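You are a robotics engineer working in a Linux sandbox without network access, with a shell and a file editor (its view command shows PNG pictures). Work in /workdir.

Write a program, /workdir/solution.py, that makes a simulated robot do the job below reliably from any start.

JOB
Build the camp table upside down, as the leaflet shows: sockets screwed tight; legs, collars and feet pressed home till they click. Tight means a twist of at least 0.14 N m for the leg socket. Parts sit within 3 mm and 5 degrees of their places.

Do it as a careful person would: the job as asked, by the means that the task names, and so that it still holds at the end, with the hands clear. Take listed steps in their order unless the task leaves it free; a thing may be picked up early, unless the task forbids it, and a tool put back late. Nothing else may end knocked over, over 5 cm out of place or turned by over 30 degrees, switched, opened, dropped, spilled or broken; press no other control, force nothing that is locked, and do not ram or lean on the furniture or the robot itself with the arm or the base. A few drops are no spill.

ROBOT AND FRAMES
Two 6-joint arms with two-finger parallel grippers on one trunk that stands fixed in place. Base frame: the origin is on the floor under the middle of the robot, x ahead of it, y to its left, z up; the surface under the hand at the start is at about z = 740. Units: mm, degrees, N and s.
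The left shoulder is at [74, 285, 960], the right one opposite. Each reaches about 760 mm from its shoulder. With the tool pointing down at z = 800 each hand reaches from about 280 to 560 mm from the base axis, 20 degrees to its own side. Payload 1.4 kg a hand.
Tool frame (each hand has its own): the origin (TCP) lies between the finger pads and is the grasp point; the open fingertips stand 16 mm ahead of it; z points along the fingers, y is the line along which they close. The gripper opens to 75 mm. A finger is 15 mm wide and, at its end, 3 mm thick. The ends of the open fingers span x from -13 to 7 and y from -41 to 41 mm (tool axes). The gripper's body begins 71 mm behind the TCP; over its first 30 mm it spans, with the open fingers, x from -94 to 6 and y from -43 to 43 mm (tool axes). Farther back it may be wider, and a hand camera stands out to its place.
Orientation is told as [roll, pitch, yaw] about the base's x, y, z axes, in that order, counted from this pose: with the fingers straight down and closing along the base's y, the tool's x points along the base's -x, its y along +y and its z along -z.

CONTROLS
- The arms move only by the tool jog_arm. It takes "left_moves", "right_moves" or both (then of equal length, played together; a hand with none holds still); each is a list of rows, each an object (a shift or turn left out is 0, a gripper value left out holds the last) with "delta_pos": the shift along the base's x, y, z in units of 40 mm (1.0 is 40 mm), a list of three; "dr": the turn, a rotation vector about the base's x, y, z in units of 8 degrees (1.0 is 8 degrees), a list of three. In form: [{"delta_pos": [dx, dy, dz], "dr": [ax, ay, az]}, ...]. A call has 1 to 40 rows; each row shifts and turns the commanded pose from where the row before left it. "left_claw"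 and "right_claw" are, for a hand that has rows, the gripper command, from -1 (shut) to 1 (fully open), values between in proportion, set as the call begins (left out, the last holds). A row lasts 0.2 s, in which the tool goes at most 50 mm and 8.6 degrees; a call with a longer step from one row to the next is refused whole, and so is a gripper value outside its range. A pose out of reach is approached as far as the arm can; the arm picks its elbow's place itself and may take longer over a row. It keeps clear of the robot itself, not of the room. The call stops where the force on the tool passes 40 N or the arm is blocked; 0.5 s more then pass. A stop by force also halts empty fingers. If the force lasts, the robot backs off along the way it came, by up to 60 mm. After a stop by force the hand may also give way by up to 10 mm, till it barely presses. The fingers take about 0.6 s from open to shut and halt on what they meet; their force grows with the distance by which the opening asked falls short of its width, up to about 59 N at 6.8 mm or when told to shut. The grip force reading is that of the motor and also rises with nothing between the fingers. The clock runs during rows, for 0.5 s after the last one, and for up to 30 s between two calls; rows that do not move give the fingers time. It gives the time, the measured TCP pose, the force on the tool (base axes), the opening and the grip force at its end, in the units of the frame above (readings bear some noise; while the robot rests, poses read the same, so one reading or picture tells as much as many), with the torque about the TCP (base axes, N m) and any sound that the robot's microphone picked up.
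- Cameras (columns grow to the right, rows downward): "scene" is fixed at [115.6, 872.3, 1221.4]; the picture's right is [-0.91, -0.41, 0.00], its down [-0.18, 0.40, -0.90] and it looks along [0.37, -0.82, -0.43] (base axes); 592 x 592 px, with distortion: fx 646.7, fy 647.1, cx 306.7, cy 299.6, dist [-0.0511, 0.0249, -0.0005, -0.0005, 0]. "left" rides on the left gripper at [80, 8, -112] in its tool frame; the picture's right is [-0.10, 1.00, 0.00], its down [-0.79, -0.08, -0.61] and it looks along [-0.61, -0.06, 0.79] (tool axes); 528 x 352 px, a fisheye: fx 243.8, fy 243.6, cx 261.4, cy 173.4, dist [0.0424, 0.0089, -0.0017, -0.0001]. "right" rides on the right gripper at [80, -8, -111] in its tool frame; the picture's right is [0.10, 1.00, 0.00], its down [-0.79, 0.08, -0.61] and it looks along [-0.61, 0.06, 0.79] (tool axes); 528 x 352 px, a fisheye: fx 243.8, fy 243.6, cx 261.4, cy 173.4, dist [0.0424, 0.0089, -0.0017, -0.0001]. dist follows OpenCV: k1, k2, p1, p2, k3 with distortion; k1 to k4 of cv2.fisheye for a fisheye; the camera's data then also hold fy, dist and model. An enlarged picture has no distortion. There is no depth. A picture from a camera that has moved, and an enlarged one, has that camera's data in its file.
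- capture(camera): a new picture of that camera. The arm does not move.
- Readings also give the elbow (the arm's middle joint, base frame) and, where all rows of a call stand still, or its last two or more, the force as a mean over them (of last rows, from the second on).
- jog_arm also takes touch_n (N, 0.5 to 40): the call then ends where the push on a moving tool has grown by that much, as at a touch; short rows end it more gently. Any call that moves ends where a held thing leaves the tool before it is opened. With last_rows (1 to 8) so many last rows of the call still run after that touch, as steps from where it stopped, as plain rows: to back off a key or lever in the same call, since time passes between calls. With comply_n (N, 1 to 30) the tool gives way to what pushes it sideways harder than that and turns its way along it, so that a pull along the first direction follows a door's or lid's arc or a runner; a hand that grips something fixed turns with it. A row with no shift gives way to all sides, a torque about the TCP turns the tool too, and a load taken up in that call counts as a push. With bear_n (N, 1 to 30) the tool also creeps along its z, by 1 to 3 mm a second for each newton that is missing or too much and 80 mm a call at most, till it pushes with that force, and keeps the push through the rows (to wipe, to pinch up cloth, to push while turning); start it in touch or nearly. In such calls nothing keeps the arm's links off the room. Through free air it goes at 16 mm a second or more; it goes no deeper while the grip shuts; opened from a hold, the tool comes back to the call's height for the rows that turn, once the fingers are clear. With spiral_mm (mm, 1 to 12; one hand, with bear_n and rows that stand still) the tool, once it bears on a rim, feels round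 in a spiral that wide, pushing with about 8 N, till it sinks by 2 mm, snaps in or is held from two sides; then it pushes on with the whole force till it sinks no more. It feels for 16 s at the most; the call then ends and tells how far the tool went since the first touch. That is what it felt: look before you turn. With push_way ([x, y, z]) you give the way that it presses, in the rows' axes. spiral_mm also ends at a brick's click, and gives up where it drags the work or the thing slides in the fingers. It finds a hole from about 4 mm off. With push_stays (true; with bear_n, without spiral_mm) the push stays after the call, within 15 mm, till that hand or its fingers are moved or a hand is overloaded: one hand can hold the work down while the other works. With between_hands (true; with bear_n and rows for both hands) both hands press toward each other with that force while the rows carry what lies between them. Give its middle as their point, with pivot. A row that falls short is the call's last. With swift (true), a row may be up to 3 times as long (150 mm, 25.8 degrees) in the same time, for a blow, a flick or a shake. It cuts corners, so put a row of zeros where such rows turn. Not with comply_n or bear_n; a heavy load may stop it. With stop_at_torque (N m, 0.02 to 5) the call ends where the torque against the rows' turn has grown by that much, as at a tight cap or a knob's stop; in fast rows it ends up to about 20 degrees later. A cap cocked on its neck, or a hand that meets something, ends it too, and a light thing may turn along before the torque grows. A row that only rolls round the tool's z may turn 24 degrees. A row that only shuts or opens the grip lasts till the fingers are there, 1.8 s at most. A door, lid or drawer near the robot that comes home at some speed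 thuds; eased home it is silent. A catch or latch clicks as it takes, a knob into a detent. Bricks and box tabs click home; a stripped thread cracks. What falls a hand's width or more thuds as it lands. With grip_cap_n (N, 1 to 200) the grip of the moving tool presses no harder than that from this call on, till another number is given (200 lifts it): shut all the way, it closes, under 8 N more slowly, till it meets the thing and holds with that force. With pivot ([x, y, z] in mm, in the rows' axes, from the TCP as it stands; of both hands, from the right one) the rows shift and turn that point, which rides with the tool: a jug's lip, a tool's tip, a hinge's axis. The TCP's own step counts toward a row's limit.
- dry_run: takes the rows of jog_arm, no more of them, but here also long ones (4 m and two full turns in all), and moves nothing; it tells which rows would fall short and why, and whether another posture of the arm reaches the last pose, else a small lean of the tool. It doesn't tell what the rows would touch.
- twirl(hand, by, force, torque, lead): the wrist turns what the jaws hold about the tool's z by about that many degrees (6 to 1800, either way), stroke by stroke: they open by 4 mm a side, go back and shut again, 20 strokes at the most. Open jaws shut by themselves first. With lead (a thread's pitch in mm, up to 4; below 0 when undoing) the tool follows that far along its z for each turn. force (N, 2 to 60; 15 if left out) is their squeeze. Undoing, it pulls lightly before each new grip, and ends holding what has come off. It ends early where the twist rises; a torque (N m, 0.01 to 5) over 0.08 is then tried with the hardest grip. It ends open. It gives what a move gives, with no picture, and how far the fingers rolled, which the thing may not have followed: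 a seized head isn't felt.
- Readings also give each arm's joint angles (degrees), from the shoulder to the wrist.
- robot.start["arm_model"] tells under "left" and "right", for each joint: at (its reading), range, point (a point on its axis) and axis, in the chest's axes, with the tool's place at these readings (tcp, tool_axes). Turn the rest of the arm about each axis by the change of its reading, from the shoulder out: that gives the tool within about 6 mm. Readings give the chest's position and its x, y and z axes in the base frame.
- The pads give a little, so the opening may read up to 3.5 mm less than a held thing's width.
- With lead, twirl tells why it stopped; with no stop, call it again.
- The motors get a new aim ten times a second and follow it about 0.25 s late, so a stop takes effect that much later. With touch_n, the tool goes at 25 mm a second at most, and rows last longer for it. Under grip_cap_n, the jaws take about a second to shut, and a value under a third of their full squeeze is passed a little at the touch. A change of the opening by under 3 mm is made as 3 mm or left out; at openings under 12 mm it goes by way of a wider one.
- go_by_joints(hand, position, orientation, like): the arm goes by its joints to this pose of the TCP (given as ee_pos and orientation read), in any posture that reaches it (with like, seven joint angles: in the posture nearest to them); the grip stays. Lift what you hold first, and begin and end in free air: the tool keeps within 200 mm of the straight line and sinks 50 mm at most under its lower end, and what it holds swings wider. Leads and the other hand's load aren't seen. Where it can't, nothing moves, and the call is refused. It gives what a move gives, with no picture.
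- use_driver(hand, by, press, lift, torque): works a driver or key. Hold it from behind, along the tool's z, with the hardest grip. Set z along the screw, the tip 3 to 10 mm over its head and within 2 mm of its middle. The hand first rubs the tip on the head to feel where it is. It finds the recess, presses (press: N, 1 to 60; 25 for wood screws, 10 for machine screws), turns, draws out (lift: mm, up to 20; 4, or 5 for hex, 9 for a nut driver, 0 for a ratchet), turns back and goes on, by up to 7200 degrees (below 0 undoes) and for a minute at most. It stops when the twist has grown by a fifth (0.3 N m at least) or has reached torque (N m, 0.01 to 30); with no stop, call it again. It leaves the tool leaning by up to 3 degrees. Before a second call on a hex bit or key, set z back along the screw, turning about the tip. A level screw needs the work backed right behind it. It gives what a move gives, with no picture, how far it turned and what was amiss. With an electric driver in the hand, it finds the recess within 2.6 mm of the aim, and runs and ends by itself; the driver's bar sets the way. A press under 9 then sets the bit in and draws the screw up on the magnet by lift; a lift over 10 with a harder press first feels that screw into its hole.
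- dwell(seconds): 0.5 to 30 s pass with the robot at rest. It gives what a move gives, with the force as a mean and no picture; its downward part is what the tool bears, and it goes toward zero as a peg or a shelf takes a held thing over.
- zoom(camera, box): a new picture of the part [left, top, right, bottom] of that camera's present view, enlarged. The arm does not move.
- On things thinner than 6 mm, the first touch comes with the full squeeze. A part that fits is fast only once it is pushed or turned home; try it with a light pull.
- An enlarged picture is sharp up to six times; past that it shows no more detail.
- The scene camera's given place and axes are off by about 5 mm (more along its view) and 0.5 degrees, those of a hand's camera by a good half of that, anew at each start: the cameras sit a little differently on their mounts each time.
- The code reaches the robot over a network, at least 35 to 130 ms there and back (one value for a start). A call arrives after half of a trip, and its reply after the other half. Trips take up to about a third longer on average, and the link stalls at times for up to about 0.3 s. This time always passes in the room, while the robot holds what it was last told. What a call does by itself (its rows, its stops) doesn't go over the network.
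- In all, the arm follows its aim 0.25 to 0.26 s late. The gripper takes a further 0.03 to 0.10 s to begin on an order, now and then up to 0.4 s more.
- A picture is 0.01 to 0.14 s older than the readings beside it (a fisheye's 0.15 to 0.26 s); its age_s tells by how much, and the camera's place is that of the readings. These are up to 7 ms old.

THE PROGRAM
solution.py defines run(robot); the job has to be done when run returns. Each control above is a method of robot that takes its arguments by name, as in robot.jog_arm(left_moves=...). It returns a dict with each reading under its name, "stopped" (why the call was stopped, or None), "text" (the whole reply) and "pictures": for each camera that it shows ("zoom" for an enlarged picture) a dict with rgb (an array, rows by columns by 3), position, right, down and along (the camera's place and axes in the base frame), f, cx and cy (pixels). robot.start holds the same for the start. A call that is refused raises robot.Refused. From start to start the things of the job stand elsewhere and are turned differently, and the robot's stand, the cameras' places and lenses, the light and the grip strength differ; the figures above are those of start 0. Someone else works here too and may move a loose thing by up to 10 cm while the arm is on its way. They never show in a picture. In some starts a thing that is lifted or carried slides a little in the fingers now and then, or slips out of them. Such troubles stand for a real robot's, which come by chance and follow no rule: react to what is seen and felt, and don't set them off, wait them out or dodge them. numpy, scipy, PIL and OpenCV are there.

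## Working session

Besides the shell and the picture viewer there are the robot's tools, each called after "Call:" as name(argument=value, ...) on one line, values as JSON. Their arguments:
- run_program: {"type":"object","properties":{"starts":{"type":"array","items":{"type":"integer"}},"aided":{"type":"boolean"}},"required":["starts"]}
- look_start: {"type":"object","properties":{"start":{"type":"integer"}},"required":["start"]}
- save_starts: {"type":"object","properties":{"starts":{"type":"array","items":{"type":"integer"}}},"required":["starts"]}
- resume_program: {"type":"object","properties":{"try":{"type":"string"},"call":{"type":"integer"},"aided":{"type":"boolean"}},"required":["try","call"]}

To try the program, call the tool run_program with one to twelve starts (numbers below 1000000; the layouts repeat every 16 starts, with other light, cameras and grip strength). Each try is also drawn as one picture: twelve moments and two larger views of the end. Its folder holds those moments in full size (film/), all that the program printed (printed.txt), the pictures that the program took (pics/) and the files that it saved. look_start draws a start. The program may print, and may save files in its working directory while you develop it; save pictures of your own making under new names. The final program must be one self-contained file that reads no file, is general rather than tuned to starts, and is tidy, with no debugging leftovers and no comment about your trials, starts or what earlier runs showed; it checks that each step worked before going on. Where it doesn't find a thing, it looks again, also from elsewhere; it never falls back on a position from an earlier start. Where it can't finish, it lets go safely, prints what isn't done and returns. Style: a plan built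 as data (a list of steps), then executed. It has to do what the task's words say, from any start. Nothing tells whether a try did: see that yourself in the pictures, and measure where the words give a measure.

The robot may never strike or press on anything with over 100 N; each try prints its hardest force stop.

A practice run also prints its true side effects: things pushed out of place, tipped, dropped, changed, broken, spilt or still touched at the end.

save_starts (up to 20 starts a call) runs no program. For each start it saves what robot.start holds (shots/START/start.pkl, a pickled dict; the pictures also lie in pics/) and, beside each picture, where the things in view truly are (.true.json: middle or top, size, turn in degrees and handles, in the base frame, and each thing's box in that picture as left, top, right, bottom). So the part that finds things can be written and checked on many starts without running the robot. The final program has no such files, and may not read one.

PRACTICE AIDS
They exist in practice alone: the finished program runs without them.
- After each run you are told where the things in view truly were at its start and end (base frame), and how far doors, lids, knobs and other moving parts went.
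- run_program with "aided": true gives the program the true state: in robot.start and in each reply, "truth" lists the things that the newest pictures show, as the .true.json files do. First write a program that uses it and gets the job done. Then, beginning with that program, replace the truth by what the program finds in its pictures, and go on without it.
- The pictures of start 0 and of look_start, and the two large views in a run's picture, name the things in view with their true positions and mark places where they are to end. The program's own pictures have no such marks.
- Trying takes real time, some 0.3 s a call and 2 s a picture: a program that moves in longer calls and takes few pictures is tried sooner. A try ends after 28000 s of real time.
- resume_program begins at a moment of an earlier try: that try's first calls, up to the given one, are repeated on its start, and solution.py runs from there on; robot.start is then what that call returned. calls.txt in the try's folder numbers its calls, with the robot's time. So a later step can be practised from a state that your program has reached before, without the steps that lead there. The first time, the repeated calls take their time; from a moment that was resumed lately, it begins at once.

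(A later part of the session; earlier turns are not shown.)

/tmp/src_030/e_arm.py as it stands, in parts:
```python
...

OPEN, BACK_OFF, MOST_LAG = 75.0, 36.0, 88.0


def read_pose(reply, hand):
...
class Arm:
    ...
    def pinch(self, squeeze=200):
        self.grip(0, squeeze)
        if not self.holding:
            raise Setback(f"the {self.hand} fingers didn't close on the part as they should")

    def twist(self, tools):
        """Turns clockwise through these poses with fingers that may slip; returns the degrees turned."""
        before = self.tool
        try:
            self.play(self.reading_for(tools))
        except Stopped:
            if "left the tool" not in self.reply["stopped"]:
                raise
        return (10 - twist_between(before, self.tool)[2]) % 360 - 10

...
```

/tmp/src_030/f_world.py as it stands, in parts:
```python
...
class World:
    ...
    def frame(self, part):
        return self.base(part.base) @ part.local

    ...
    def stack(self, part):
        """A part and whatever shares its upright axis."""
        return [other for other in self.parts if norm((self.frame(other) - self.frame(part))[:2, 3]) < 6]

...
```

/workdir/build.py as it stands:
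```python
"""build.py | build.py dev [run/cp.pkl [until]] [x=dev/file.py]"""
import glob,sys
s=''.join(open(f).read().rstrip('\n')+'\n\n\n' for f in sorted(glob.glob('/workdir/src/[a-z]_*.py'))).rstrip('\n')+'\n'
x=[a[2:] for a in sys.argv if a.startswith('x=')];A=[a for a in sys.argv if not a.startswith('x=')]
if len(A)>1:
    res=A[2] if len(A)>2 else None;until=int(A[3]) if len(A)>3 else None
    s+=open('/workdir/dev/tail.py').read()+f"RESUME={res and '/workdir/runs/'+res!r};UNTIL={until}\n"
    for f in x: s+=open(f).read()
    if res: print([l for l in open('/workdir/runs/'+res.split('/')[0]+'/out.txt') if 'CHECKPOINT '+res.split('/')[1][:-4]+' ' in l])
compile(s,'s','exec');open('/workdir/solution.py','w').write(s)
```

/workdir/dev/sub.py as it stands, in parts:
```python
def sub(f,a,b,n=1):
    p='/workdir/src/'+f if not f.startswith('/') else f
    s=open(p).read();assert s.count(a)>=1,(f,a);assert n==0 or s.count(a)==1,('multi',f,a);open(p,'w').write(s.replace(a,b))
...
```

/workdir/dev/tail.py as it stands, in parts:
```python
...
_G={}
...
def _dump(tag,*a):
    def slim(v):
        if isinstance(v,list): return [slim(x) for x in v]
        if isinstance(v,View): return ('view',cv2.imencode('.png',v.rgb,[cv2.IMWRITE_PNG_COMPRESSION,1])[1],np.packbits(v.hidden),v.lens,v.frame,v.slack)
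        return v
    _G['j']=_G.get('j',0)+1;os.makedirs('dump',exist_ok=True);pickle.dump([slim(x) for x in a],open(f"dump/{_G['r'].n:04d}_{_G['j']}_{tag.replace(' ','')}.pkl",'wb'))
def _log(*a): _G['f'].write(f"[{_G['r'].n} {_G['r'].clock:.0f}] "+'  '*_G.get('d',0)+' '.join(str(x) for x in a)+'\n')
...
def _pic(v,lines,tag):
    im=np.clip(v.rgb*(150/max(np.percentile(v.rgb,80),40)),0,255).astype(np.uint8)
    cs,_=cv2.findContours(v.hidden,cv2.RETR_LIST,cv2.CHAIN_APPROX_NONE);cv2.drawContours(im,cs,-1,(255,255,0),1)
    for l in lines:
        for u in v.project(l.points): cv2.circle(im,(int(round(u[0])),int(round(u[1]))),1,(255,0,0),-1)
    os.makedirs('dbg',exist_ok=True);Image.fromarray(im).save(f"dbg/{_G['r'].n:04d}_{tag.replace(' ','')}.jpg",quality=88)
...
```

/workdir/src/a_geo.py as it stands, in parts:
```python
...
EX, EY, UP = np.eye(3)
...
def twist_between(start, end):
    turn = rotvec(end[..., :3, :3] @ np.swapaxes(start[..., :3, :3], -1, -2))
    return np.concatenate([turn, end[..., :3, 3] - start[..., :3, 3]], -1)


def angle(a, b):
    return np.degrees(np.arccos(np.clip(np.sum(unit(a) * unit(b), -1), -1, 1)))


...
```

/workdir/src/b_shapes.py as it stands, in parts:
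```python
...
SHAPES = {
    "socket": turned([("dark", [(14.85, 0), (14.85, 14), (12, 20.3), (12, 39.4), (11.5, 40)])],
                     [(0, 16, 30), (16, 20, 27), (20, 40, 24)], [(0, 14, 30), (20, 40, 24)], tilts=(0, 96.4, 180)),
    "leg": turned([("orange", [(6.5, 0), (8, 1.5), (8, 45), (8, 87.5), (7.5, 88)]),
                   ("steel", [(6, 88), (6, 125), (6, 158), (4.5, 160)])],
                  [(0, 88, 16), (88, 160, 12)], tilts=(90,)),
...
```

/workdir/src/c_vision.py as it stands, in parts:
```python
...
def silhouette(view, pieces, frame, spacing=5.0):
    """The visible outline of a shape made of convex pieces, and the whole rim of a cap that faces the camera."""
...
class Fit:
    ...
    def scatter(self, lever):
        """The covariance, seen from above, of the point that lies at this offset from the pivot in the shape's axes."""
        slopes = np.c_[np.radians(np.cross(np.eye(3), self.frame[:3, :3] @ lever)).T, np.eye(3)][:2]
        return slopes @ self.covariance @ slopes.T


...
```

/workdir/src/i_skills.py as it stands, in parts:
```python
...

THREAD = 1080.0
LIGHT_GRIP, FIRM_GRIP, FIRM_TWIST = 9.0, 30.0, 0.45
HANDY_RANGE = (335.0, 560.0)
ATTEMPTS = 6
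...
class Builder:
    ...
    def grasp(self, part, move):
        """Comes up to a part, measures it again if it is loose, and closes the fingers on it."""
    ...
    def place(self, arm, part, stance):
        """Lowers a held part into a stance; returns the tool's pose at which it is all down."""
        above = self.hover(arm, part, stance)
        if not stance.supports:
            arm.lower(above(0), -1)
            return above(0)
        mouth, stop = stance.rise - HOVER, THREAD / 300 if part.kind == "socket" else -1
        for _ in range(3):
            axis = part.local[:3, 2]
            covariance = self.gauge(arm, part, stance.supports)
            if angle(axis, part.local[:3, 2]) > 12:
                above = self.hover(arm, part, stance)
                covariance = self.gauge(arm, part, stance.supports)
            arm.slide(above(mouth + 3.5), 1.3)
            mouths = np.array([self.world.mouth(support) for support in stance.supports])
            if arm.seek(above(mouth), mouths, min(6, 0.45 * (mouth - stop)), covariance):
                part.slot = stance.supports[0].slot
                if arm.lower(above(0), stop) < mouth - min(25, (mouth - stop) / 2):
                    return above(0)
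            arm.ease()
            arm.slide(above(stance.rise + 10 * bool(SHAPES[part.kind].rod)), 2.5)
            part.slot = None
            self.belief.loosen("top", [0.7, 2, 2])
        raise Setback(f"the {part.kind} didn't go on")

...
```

```bash
cd /workdir && python - <<'E'
exec(open('dev/sub.py').read())
sub('i_skills.py','''        for _ in range(3):
            axis = part.local[:3, 2]
''','''        for _ in range(3):
            arm.unsquash(SHAPES[part.kind].squeeze)
            axis = part.local[:3, 2]
''')
sub('e_arm.py','''    def twist(self, tools):''','''    def unsquash(self, squeeze):
        """Eases a light grip that has still pressed something soft out of round."""
        for share in (0.65, 0.4):
            if squeeze < FIRM_GRIP and self.width < self.grasp.width - 2.2:
                self.pinch(share * squeeze)

    def twist(self, tools):''')
sub('e_arm.py','OPEN, BACK_OFF, MOST_LAG = 75.0, 36.0, 88.0\n','OPEN, BACK_OFF, MOST_LAG = 75.0, 36.0, 88.0\nLIGHT_GRIP, FIRM_GRIP = 9.0, 30.0\n')
sub('i_skills.py','''THREAD = 1080.0
LIGHT_GRIP, FIRM_GRIP, FIRM_TWIST = 9.0, 30.0, 0.45
''','''THREAD, FIRM_TWIST = 1080.0, 0.45
''')
E
python build.py dev && cat dev/tail.py | head -150; W=170 dev/o 030_start55 815 965 | head -90
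```

```text
# ================= dev harness
import sys,os,pickle,time,traceback,inspect as _insp
from PIL import Image
np.set_printoptions(precision=1,suppress=True,linewidth=200)
_NAMES={'leg socket':'socket','lock collar':'collar','rubber foot':'foot','table leg':'leg','long brace':'long brace','short brace':'short brace'}
class _Cap(BaseException): pass
class _R:
    def __init__(s,r): s.r=r;s.start=r.start;s.n=0;s.clock=0;s.truth=r.start.get('truth');s.pics=0
    def __getattr__(s,k):
        f=getattr(s.r,k)
        if k=='Refused': return f
        def g(**a):
            if s.n>2600 or time.process_time()>1100: raise _Cap()
            s.n+=1;o=f(**a);k=='jog_arm' and _jog(s,a,o);s.clock=o.get('clock',s.clock);s.pics+=k in('zoom','capture')
            if o.get('truth'): s.truth=o['truth']
            return o
        return g
_G={}
def _jog(s,a,o):
    for h in HANDS:
        if h+'_moves' not in a: continue
        c=_G.setdefault('cmd',{}).get(h)
        if c is None: c=read_pose(o,h)
        else:
            for r in a[h+'_moves']: c=nudged(c,np.r_[np.multiply(r.get('dr',[0,0,0]),8),np.multiply(r.get('delta_pos',[0,0,0]),40)])
        if o['stopped']: c=read_pose(o,h)
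        _G['cmd'][h]=c;fr=[x.function for x in _insp.stack(0)[2:7] if x.function not in('g','play','_play2')]
        open('jog.txt','a').write(f"{s.n} {h} {fr[0]} {len(a[h+'_moves'])} "+' '.join(f'{x:.2f}' for x in np.r_[backward(h,c),backward(h,read_pose(o,h))])+'\n')
def _dump(tag,*a):
    def slim(v):
        if isinstance(v,list): return [slim(x) for x in v]
        if isinstance(v,View): return ('view',cv2.imencode('.png',v.rgb,[cv2.IMWRITE_PNG_COMPRESSION,1])[1],np.packbits(v.hidden),v.lens,v.frame,v.slack)
        return v
    _G['j']=_G.get('j',0)+1;os.makedirs('dump',exist_ok=True);pickle.dump([slim(x) for x in a],open(f"dump/{_G['r'].n:04d}_{_G['j']}_{tag.replace(' ','')}.pkl",'wb'))
def _log(*a): _G['f'].write(f"[{_G['r'].n} {_G['r'].clock:.0f}] "+'  '*_G.get('d',0)+' '.join(str(x) for x in a)+'\n')
def _fmt(x):
    if isinstance(x,Part): return f'<{x.kind} {x.base} {x.slot}>'
    if isinstance(x,Arm): return x.hand
    if isinstance(x,Stance): return f'S{x.frame[:3,3]}t{angle(x.frame[:3,2],UP):.0f}'
    if isinstance(x,Move): return f'M({x.hand} ga{angle(x.pick[:3,2],-UP):.0f}{"+-"[int(x.grasp.frame[0,2]<0)]} w{x.grasp.width} {x.grasp.frame[:3,3]} {_fmt(x.target)})'
    if isinstance(x,np.ndarray): return str(x[:3,3]) if x.shape==(4,4) else str(x) if x.size<8 else '..'
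    if isinstance(x,(list,tuple)): return '['+' '.join(map(_fmt,x[:6]))+']'
    if isinstance(x,float): return f'{x:.2f}'
    if isinstance(x,View): return 'view'
    if isinstance(x,Fit): return f'fit q{x.quality:.2f}'
    if isinstance(x,Step): return f'{x.kind}/{x.slot}'
    return str(x)[:90]
def _trace(cls,name):
    f=getattr(cls,name)
    def g(self,*a,**k):
        _log(name,*map(_fmt,a));_G['d']=_G.get('d',0)+1
        try:
            o=f(self,*a,**k)
            if o is not None and not isinstance(o,(Arm,tuple)): _log('=',_fmt(o))
            return o
        except Setback as e:
            if not getattr(e,'said',0): _log('SETBACK',e);e.said=1
            raise
        finally: _G['d']-=1
    setattr(cls,name,g)
def _pic(v,lines,tag):
    im=np.clip(v.rgb*(150/max(np.percentile(v.rgb,80),40)),0,255).astype(np.uint8)
    cs,_=cv2.findContours(v.hidden,cv2.RETR_LIST,cv2.CHAIN_APPROX_NONE);cv2.drawContours(im,cs,-1,(255,255,0),1)
    for l in lines:
        for u in v.project(l.points): cv2.circle(im,(int(round(u[0])),int(round(u[1]))),1,(255,0,0),-1)
    os.makedirs('dbg',exist_ok=True);Image.fromarray(im).save(f"dbg/{_G['r'].n:04d}_{tag.replace(' ','')}.jpg",quality=88)
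_fit=fit_shape
def fit_shape(views,pieces,frame,cov,pivot=(0,0,0),*a,**k):
    f=_fit(views,pieces,frame,cov,pivot,*a,**k);kind=next((n for n,s in SHAPES.items() if s.pieces is pieces),'x');who=sys._getframe(1+(sys._getframe(1).f_code.co_name=='best_fit')).f_code.co_name
    if any(fr.function=='identify' for fr in _insp.stack(0)[1:6]): return f
    if any(fr.function=='refit' for fr in _insp.stack(0)[1:5]): return f
    _dump(who+'_'+kind,views,kind,frame,cov,pivot)
    _log('fit',kind,carry(f.frame,pivot),f'tilt {angle(f.frame[:3,2],UP):.1f} q{f.quality:.2f} n{len(f.matched)} moved',twist_between(frame@shift(*pivot),f.frame@shift(*pivot)))
    if who in('gauge',): _log('  sd',np.sqrt(np.diag(f.covariance))*10,'eyes',*[(v.frame[:3,3]-f.frame[:3,3]).round() for v in views])
    _G['i']=_G.get('i',0)+1
    for k,v in enumerate(views): _pic(v,[silhouette(v,pieces,f.frame)],f"{who}_{kind}_{_G['i']}_{k}")
    return f
_ident=identify
def identify(world,view,point,kinds):
    kind,f=_ident(world,view,point,kinds);_log('identify',point,kinds,'->',kind,carry(f.frame,SHAPES[kind].middle),f'tilt {angle(f.frame[:3,2],UP):.0f} q{f.quality:.2f}')
    _pic(view,[silhouette(view,SHAPES[kind].pieces,f.frame)],'id_'+kind);return kind,f
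_refit=refit
def refit(world,view,part):
    F=world.frame(part);f=_refit(world,view,part);k=part.kind;m=shift(*SHAPES[k].middle)
    _log('refit',k,carry(f.frame,SHAPES[k].middle),f'tilt {angle(f.frame[:3,2],UP):.1f} q{f.quality:.2f} v{shown(view,k,f.frame):.1f} moved',twist_between(F@m,f.frame@m))
    _dump('refit_'+k,view,k,F,copy.deepcopy(vars(world.belief)),part.slot);_pic(view,[silhouette(view,SHAPES[k].pieces,f.frame)],'refit_'+k);return f
_route=route
def route(world,part,goals):
    t=time.process_time();m=_route(world,part,goals);_log('route',part.kind,world.middle(part),_fmt(m),f'{time.process_time()-t:.0f}s');return m
_obs=Belief.observe
def _observe(self,view,hand,joints,fixed=()):
    rel=lambda:inverse(self.top)@self.tool(hand,joints);a=rel();b4=copy.deepcopy(vars(self));s4=self.state;o=_obs(self,view,hand,joints)
    if self.state is s4: o=f'IGNORED {o}' and (_log('obs ignored'),_dump('obs',view,b4,hand,joints),_pic(view,[straight_edges(view,self.top,rim_runs(TOP_HALF,14,TOP_THICK,'green'),5)],'obs'),o)[-1]
    _log('obs',hand[0],'zoom' if fixed else '',o,'tool/top moved',twist_between(a,rel()),'top',self.value('top'),'board',self.value('board'))
    if fixed or not o: _pic(view,[silhouette(view,p,self.top@pl) for p,pl in fixed]+[straight_edges(view,self.top,rim_runs(TOP_HALF,14,TOP_THICK,'green'),5)],'obs')
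    return o
Belief.observe=_observe
_play=Arm.play
def _play2(self,aims,rest=1,**o):
    try: _play(self,aims,rest,**o)
    finally:
        r=self.reply;h=self.hand;who=sys._getframe(1).f_code.co_name
        extra=[l for l in r['text'].split('\n') if not l.startswith(('left_','right_','chest','clock')) and l.strip() and 'joints allow' not in l and 'stops so far' not in l]
        F=np.array(r[h+'_force'])
        if who not in('settle','slide','follow') or extra or norm(F)>6:
            _log('.',who,self.tool[:3,3],'lag',twist_between(self.reading,self.aim),'F',F,'Mz',r[h+'_moment'][2],'w',r[h+'_grip_width'],*[e[:330] for e in extra])
Arm.play=_play2
for _n,_f in list(vars(Builder).items()):
    if callable(_f) and _n[0]!='_' and not _insp.isgeneratorfunction(_f) and _n not in('other','watch','look','close_up','missing','part_at','goals','drive','park','travel','hold_of','back_off','nearer_arm','attempt','left_on','carry_out','build'): _trace(Builder,_n)
for _n in('lower','seek','press','drag'): _trace(Arm,_n)
def _save(b,name):
    st={k:v for k,v in vars(b).items() if k not in('link','arms','world','belief')};st['reply_']=b.link.reply
    st['n_']=_G['r'].n;st['k_']=_G.get('k',0)
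    pickle.dump((vars(b.belief),[vars(p) for p in b.world.parts],st,{h:{k:v for k,v in vars(a).items() if k not in('link','belief','grasp')} for h,a in b.arms.items()},_G['start']),open(f'{name}.pkl','wb'));_log('CHECKPOINT',name,'pics',_G['r'].pics,'cpu',round(time.process_time()))
_perform=Builder.perform
def _perform2(self,step):
    _G['k']=k=PLAN.index(step)
    _G['c']=c=_G.get('c',-1)+1;_save(self,f'cp{c:02d}')
    return _perform(self,step)
Builder.perform=_perform2
_run=run
def run(robot):
    _G['f']=sys.stdout=open('out.txt','w',buffering=1);r=_G['r']=_R(robot);_G['start']={k:v for k,v in robot.start.items() if k!='truth'}
    try:
        if not RESUME: _run(r)
        else:
            bel,parts,st,arms,start=pickle.load(open(RESUME,'rb'));r.start=_G['start']=start;b=Builder(r);vars(b.belief).update(bel);b.world.parts=[p for p in b.world.parts if p.kind in('cup','stud') and not any(q['kind']=='cup' for q in parts)]+[Part(**p) for p in parts];vars(b).update(st)
            for h in HANDS: vars(b.arms[h]).update({k:v for k,v in arms[h].items() if k in('aim','lead')})
            b.link.reply={**st.get('reply_',{}),**robot.start}
            r.n=st.get('n_',0)
            b.build([s for s in PLAN[:UNTIL] if not getattr(b.world.fitted(s.kind,s.slot),'done',0)])
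            if not UNTIL: b.finish(PLAN)
            _save(b,'cp99')
    except _Cap: _log('CAPPED')
    except Exception: _log('CRASH',''.join(traceback.format_exc().splitlines(True)[-9:]))
    _log('END pics',r.pics,'cpu',round(time.process_time()))
def _attempt(self,action,*a):
    try: action(*a)
    except Setback as e: _log('FAILED',getattr(action,'__name__',''),*map(_fmt,a),e);return False
    except Exception:
        _log('CRASH',''.join(traceback.format_exc().splitlines(True)[-9:]));return False
    return True
Builder.attempt=_attempt
ATTEMPTS=4
[820 1475] CHECKPOINT cp08 pics 207 cpu 274
[820 1475] perform long brace/0
[820 1475] thread long brace/0
[820 1475] deliver long brace/0
[820 1475] route long brace [546.2 267.2 764.4] [M(left ga47+ w7 [-47.6 -9.6 14.6] S[583.3 -73.1 861.4]t0)] 1s
[820 1475] grasp <long brace board None> M(left ga47+ w7 [-47.6 -9.6 14.6] S[583.3 -73.1 861.4]t0)
[824 1486] remeasure left <long brace board None>
[825 1486] refit long brace [545.8 267.1 764.3] tilt 0.3 q0.67 v0.9 moved [-0. 0.3 -0.2 -0.7 0.2 0.5]
[829 1492] SETBACK the left arm was stopped: stopped in row 5 (left hand): the held thing left the tool; the commanded pose is now the measured one
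[829 1492] FAILED _perform2 long brace/0 the left arm was stopped: stopped in row 5 (left hand): the held thing left the tool; the commanded pose is now the measured one
[829 1492] recover
[829 1492] free_hand left
[833 1497] confirm left <long brace board None>
[834 1497] remeasure left <long brace board None>
[835 1497] refit long brace [548.1 270.8 764.4] tilt 0.2 q0.24 v0.8 moved [-0. -0.1 -0.7 2. 4. 0.3]
[837 1501] remeasure left <long brace board None>
[838 1501] refit long brace [547.5 264.4 764.2] tilt 0.2 q0.02 v0.6 moved [-0. -0.1 1.1 0.6 -1.3 0.1]
[840 1508] remeasure left <long brace board None>
[841 1508] refit long brace [545.6 266.4 764. ] tilt 0.4 q0.07 v1.0 moved [ 0. 0.1 -0.9 -1.2 0.8 0. ]
[841 1508] SETBACK a long brace isn't where it should be
[841 1508] FAILED g left a long brace isn't where it should be
[841 1508] survey {'socket': 4, 'leg': 4, 'long brace': 2, 'short brace': 2, 'collar': 4, 'foot': 4}
[843 1511] identify [353.4 200.6 755.6] ['long brace', 'short brace'] -> long brace [372.6 73.5 762.4] tilt 0 q0.47
[843 1511] identify [412.8 298.5 755.6] ['long brace', 'short brace'] -> long brace [543.6 291.3 756.7] tilt 0 q0.65
[843 1511] identify [675.2 283.2 755.6] ['long brace', 'short brace'] -> long brace [543.8 291.4 756.7] tilt 0 q0.65
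[843 1511] identify [574.4 283.4 755.6] ['long brace', 'short brace'] -> short brace [498.1 292.1 756.8] tilt 0 q0.47
[843 1511] identify [675.7 343. 755.6] ['long brace', 'short brace'] -> long brace [703.5 194.1 756.9] tilt 0 q0.29
[843 1511] identify [358.9 359. 755.6] ['long brace', 'short brace'] -> long brace [394.6 226.6 762.9] tilt 0 q0.49
[843 1511] identify [513.5 312.3 755.6] ['long brace', 'short brace'] -> short brace [589.7 290. 757. ] tilt 0 q0.51
[843 1511] identify [498.3 290.8 755.6] ['long brace', 'short brace'] -> short brace [588.4 290.1 757. ] tilt 0 q0.50
[843 1511] identify [531.4 289.1 755.6] ['long brace', 'short brace'] -> short brace [590.7 290. 757.8] tilt 1 q0.50
[843 1511] identify [361.2 417.3 755.6] ['long brace', 'short brace'] -> long brace [349. 270.4 745.7] tilt 0 q0.35
[843 1511] identify [387.2 412.6 755.6] ['long brace', 'short brace'] -> long brace [392.2 269.2 756.5] tilt 0 q0.47
[843 1511] identify [442.8 370.7 755.6] ['long brace', 'short brace'] -> long brace [394.9 250.9 756.7] tilt 0 q0.31
[843 1511] identify [385. 370.4 755.6] ['long brace', 'short brace'] -> long brace [391. 232.1 756.7] tilt 0 q0.50
[845 1542] identify [352.8 176.2 755.6] ['long brace', 'short brace'] -> long brace [373.1 53.9 762.8] tilt 0 q0.48
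[845 1542] identify [412.8 298.2 755.6] ['long brace', 'short brace'] -> short brace [455.4 372.1 756.7] tilt 0 q0.61
[845 1542] identify [675.1 283.1 755.6] ['long brace', 'short brace'] -> long brace [544. 290.3 756.8] tilt 0 q0.55
[845 1542] identify [616.5 300.9 755.6] ['long brace', 'short brace'] -> short brace [503.9 296.3 756.8] tilt 0 q0.46
[845 1542] identify [598.2 306.6 755.6] ['long brace', 'short brace'] -> short brace [499.4 297.5 757.2] tilt 0 q0.48
[845 1542] identify [562.4 287.7 755.6] ['long brace', 'short brace'] -> short brace [497.3 294.7 757.5] tilt 1 q0.46
[845 1542] identify [529.6 314.2 755.6] ['long brace', 'short brace'] -> long brace [549.6 425.5 756.5] tilt 0 q0.28
[845 1542] identify [512.5 285.5 755.6] ['long brace', 'short brace'] -> short brace [590.1 286.1 757.2] tilt 0 q0.49
[845 1542] identify [491.1 315.3 755.6] ['long brace', 'short brace'] -> short brace [589.4 292.2 756.8] tilt 0 q0.54
[845 1542] identify [358.7 336.8 755.6] ['long brace', 'short brace'] -> long brace [394.4 203.2 762.4] tilt 0 q0.57
[845 1542] identify [476.8 194.6 755.6] ['long brace', 'short brace'] -> short brace [564.4 212.2 756.7] tilt 0 q0.28
[845 1542] identify [615.9 219. 755.6] ['long brace', 'short brace'] -> short brace [691. 141.6 756.6] tilt 0 q0.00
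[845 1542] identify [386.6 367.7 755.6] ['long brace', 'short brace'] -> long brace [391.1 228.3 756.9] tilt 0 q0.56
[845 1542] identify [360.4 389.7 755.6] ['long brace', 'short brace'] -> short brace [293.1 451. 745.8] tilt 0 q0.38
[847 1576] identify [612.2 330.2 755.6] ['long brace', 'short brace'] -> long brace [505.4 294.8 756.6] tilt 0 q0.57
[847 1576] identify [522.6 296. 755.6] ['long brace', 'short brace'] -> short brace [594.4 294.5 757.8] tilt 1 q0.56
[847 1576] identify [564. 331. 755.6] ['long brace', 'short brace'] -> short brace [607.2 291.2 756.9] tilt 0 q0.37
[847 1576] identify [523.1 332.4 755.6] ['long brace', 'short brace'] -> long brace [592.4 293.7 756.6] tilt 0 q0.55
[847 1576] identify [562.3 294.5 755.6] ['long brace', 'short brace'] -> long brace [610.4 292.8 756.3] tilt 0 q0.51
[847 1576] identify [514.5 369.7 755.6] ['long brace', 'short brace'] -> long brace [574. 360.3 756.7] tilt 0 q0.44
[847 1576] identify [564.4 366.6 755.6] ['long brace', 'short brace'] -> short brace [524.9 288.2 756.7] tilt 0 q0.29
[847 1576] identify [515.2 456.1 755.6] ['long brace', 'short brace'] -> long brace [586.8 347.9 756.5] tilt 0 q0.21
[847 1576] identify [599.2 361.3 755.6] ['long brace', 'short brace'] -> short brace [548.4 291.2 756.8] tilt 0 q0.42
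[849 1609] identify [418.7 299.1 755.5] ['long brace', 'short brace'] -> long brace [542.7 290.2 756.6] tilt 0 q0.79
[849 1609] CHECKPOINT cp09 pics 219 cpu 524
[849 1609] perform long brace/2
[849 1609] thread long brace/2
[849 1609] deliver long brace/2
[849 1609] route long brace [542.7 290.2 756.6] [M(left ga30+ w7 [-52.1 0. 19.1] S[411. -49.9 860.5]t0)] 0s
[849 1609] grasp <long brace board None> M(left ga30+ w7 [-52.1 0. 19.1] S[411. -49.9 860.5]t0)
[852 1621] remeasure left <long brace board None>
[853 1621] refit long brace [542.9 289.8 757.3] tilt 0.3 q0.76 v0.9 moved [ 0.3 -0.2 -0.3 -0.5 0.4 0.7]
[857 1627] place left <long brace left None> S[411. -49.9 860.5]t0
[860 1632] fit long brace [418.3 3.2 967.8] tilt 0.3 q0.77 n232 moved [ 0. -0.1 0. 0.1 0.3 -0.1]
[863 1636] gauge left <long brace left None> [<leg top 2> <leg top 3>]
[867 1640] fit leg [ 390.4 -178.7 935.9] tilt 0.0 q0.71 n147 moved [ 0. 0. -0. -1.6 0.6 0.6]
[867 1640] fit leg [430.6 78.6 937.2] tilt 0.0 q0.86 n116 moved [-0. -0. 0. 0.6 0.8 1.9]
[867 1640] fit long brace [411.8 -51.9 949.2] tilt 0.7 q0.74 n235 moved [ 0.3 -0.5 0.1 -0.2 -0.5 -1. ]
[867 1640] sd [1.8 5.6 2.7 7.7 2. 7.5] eyes [-213. -130. 115.] [-216. -130. 114.]
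[871 1644] fit leg [ 390.5 -178.7 935.9] tilt 0.0 q0.70 n147 moved [ 0. 0. -0. -1.7 0.7 0.6]
[871 1644] fit leg [430.7 78.8 937.2] tilt 0.0 q0.83 n119 moved [-0. -0. 0. 0.6 0.9 1.9]
[871 1644] fit leg [ 390.8 -179.4 935. ] tilt 0.0 q0.79 n126 moved [ 0. 0. -0. -1.4 0. -0.3]
[871 1644] fit leg [429.7 76.7 934.3] tilt 0.0 q0.82 n84 moved [-0. -0. 0. -0.5 -1.1 -1. ]
[871 1644] fit long brace [411.6 -52. 949.2] tilt 0.4 q0.73 n559 moved [ 0.3 -0.2 -0. -0.3 -0.5 -1. ]
[871 1644] sd [1. 4.4 0.7 2.3 1.8 4.9] eyes [-213. -130. 115.] [-215. -130. 114.] [-120. -221. 120.] [-121. -219. 121.]
[874 1650] seek [419. 1.1 955.9] [[ 392.2 -179.4 935.3]
[878 1654] lower [419. 1.1 880.9] -1
[890 1670] confirm right <long brace top 2>
[891 1670] remeasure right <long brace top 2>
[892 1670] refit long brace [411.9 -51. 866.4] tilt 0.3 q0.72 v0.8 moved [ 0.3 -0. -0.2 0.5 -0.1 1.1]
[892 1670] CHECKPOINT cp10 pics 231 cpu 534
[892 1670] perform long brace/0
[892 1670] thread long brace/0
[892 1670] deliver long brace/0
[892 1670] route long brace [550.3 322. 763.3] [M(left ga52+ w7 [-7.9 -9.6 14.6] S[579.4 -77. 860.3]t0)] 0s
```

```bash
cd /workdir && python - <<'E'
s=open('dev/tail.py').read()
s=s.replace("_ident=identify\n","""_fe=fit_eyes
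def fit_eyes(views,shape,frame):
    f=_fe(views,shape,frame);kind=next(n for n,s in SHAPES.items() if s is shape)
    _dump('gauge_'+kind,views,kind,frame,None,(0,0,0))
    _log('EYES',kind,f.frame[:3,3],f'tilt {angle(f.frame[:3,2],UP):.1f} q{f.quality:.2f} views {len(views)} moved',twist_between(frame,f.frame),'sd',[np.sqrt(np.linalg.eigvalsh(f.scatter(o))) for o in shape.openings])
    _G['i']=_G.get('i',0)+1
    for k,v in enumerate(views): _pic(v,[silhouette(v,shape.pieces,f.frame)],f"gauge_{kind}_{_G['i']}_{k}")
    return f
_ident=identify
""",1)
s=s.replace("for fr in _insp.stack(0)[1:6]): return f","for fr in _insp.stack(0)[1:6]) or any(fr.function=='fit_eyes' for fr in _insp.stack(0)[1:6]): return f",1)
open('dev/tail.py','w').write(s)
E
grep -n "def fit_eyes" -A32 src/*.py | cut -d- -f3- ; python build.py dev; cp -r src /tmp/src_031
```

```text
src/c_vision.py:372:def fit_eyes(views, shape, frame):
    """Fits a brace by its eyes, after a wide search: it may have rolled and swung in the fingers."""
    ends = carry(frame, shape.openings + shape.middle)
    sights = [(Slider(view, end, 30), end, pieces) for view in views for end, pieces in zip(ends, shape.eyes)
              if view.sees(end + block((-9,) * 3, (9,) * 3)).any()]
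    rolled = {roll: frame @ shift(*shape.middle) @ spin(EX, roll) @ shift(*-shape.middle) for roll in range(-84, 85, 12)}
    tables = {roll: [slider.scores(pieces, rolled[roll]) for slider, _, pieces in sights] for roll in rolled}
    roll = max(rolled, key=lambda roll: sum(scores.max() for scores in tables[roll]) - 0.012 * math.sqrt(abs(roll)))
    rng, mean, spread = np.random.default_rng(0), np.zeros(6), doubt([0.1, 4.5, 2.5], 3, frame[:3, :3])
    weight = np.linalg.inv(spread)
    for _ in range(4):
        twists = rng.multivariate_normal(mean, spread, 5000)
        merit = -0.02 * np.sum(twists @ weight * twists, -1)
        for (slider, end, _), scores in zip(sights, tables[roll]):
            view, there = slider.view, end + twists[:, 3:] + np.cross(np.radians(twists[:, :3]), end - frame[:3, 3])
            merit += view.sample(scores, (view.project(there) - view.project(end))[None] / slider.shrink + slider.far)[0]
        elite = twists[np.argsort(-merit)[:30]]
        mean, spread = elite.mean(0), 1.5 * np.cov(elite.T) + 0.02 * spread
    start = nudged(rolled[roll], elite[0])
    return fit_shape(views, sum(shape.eyes, []), start, doubt([5, 1.5, 1.5], 2, start[:3, :3]), shape.middle)
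```

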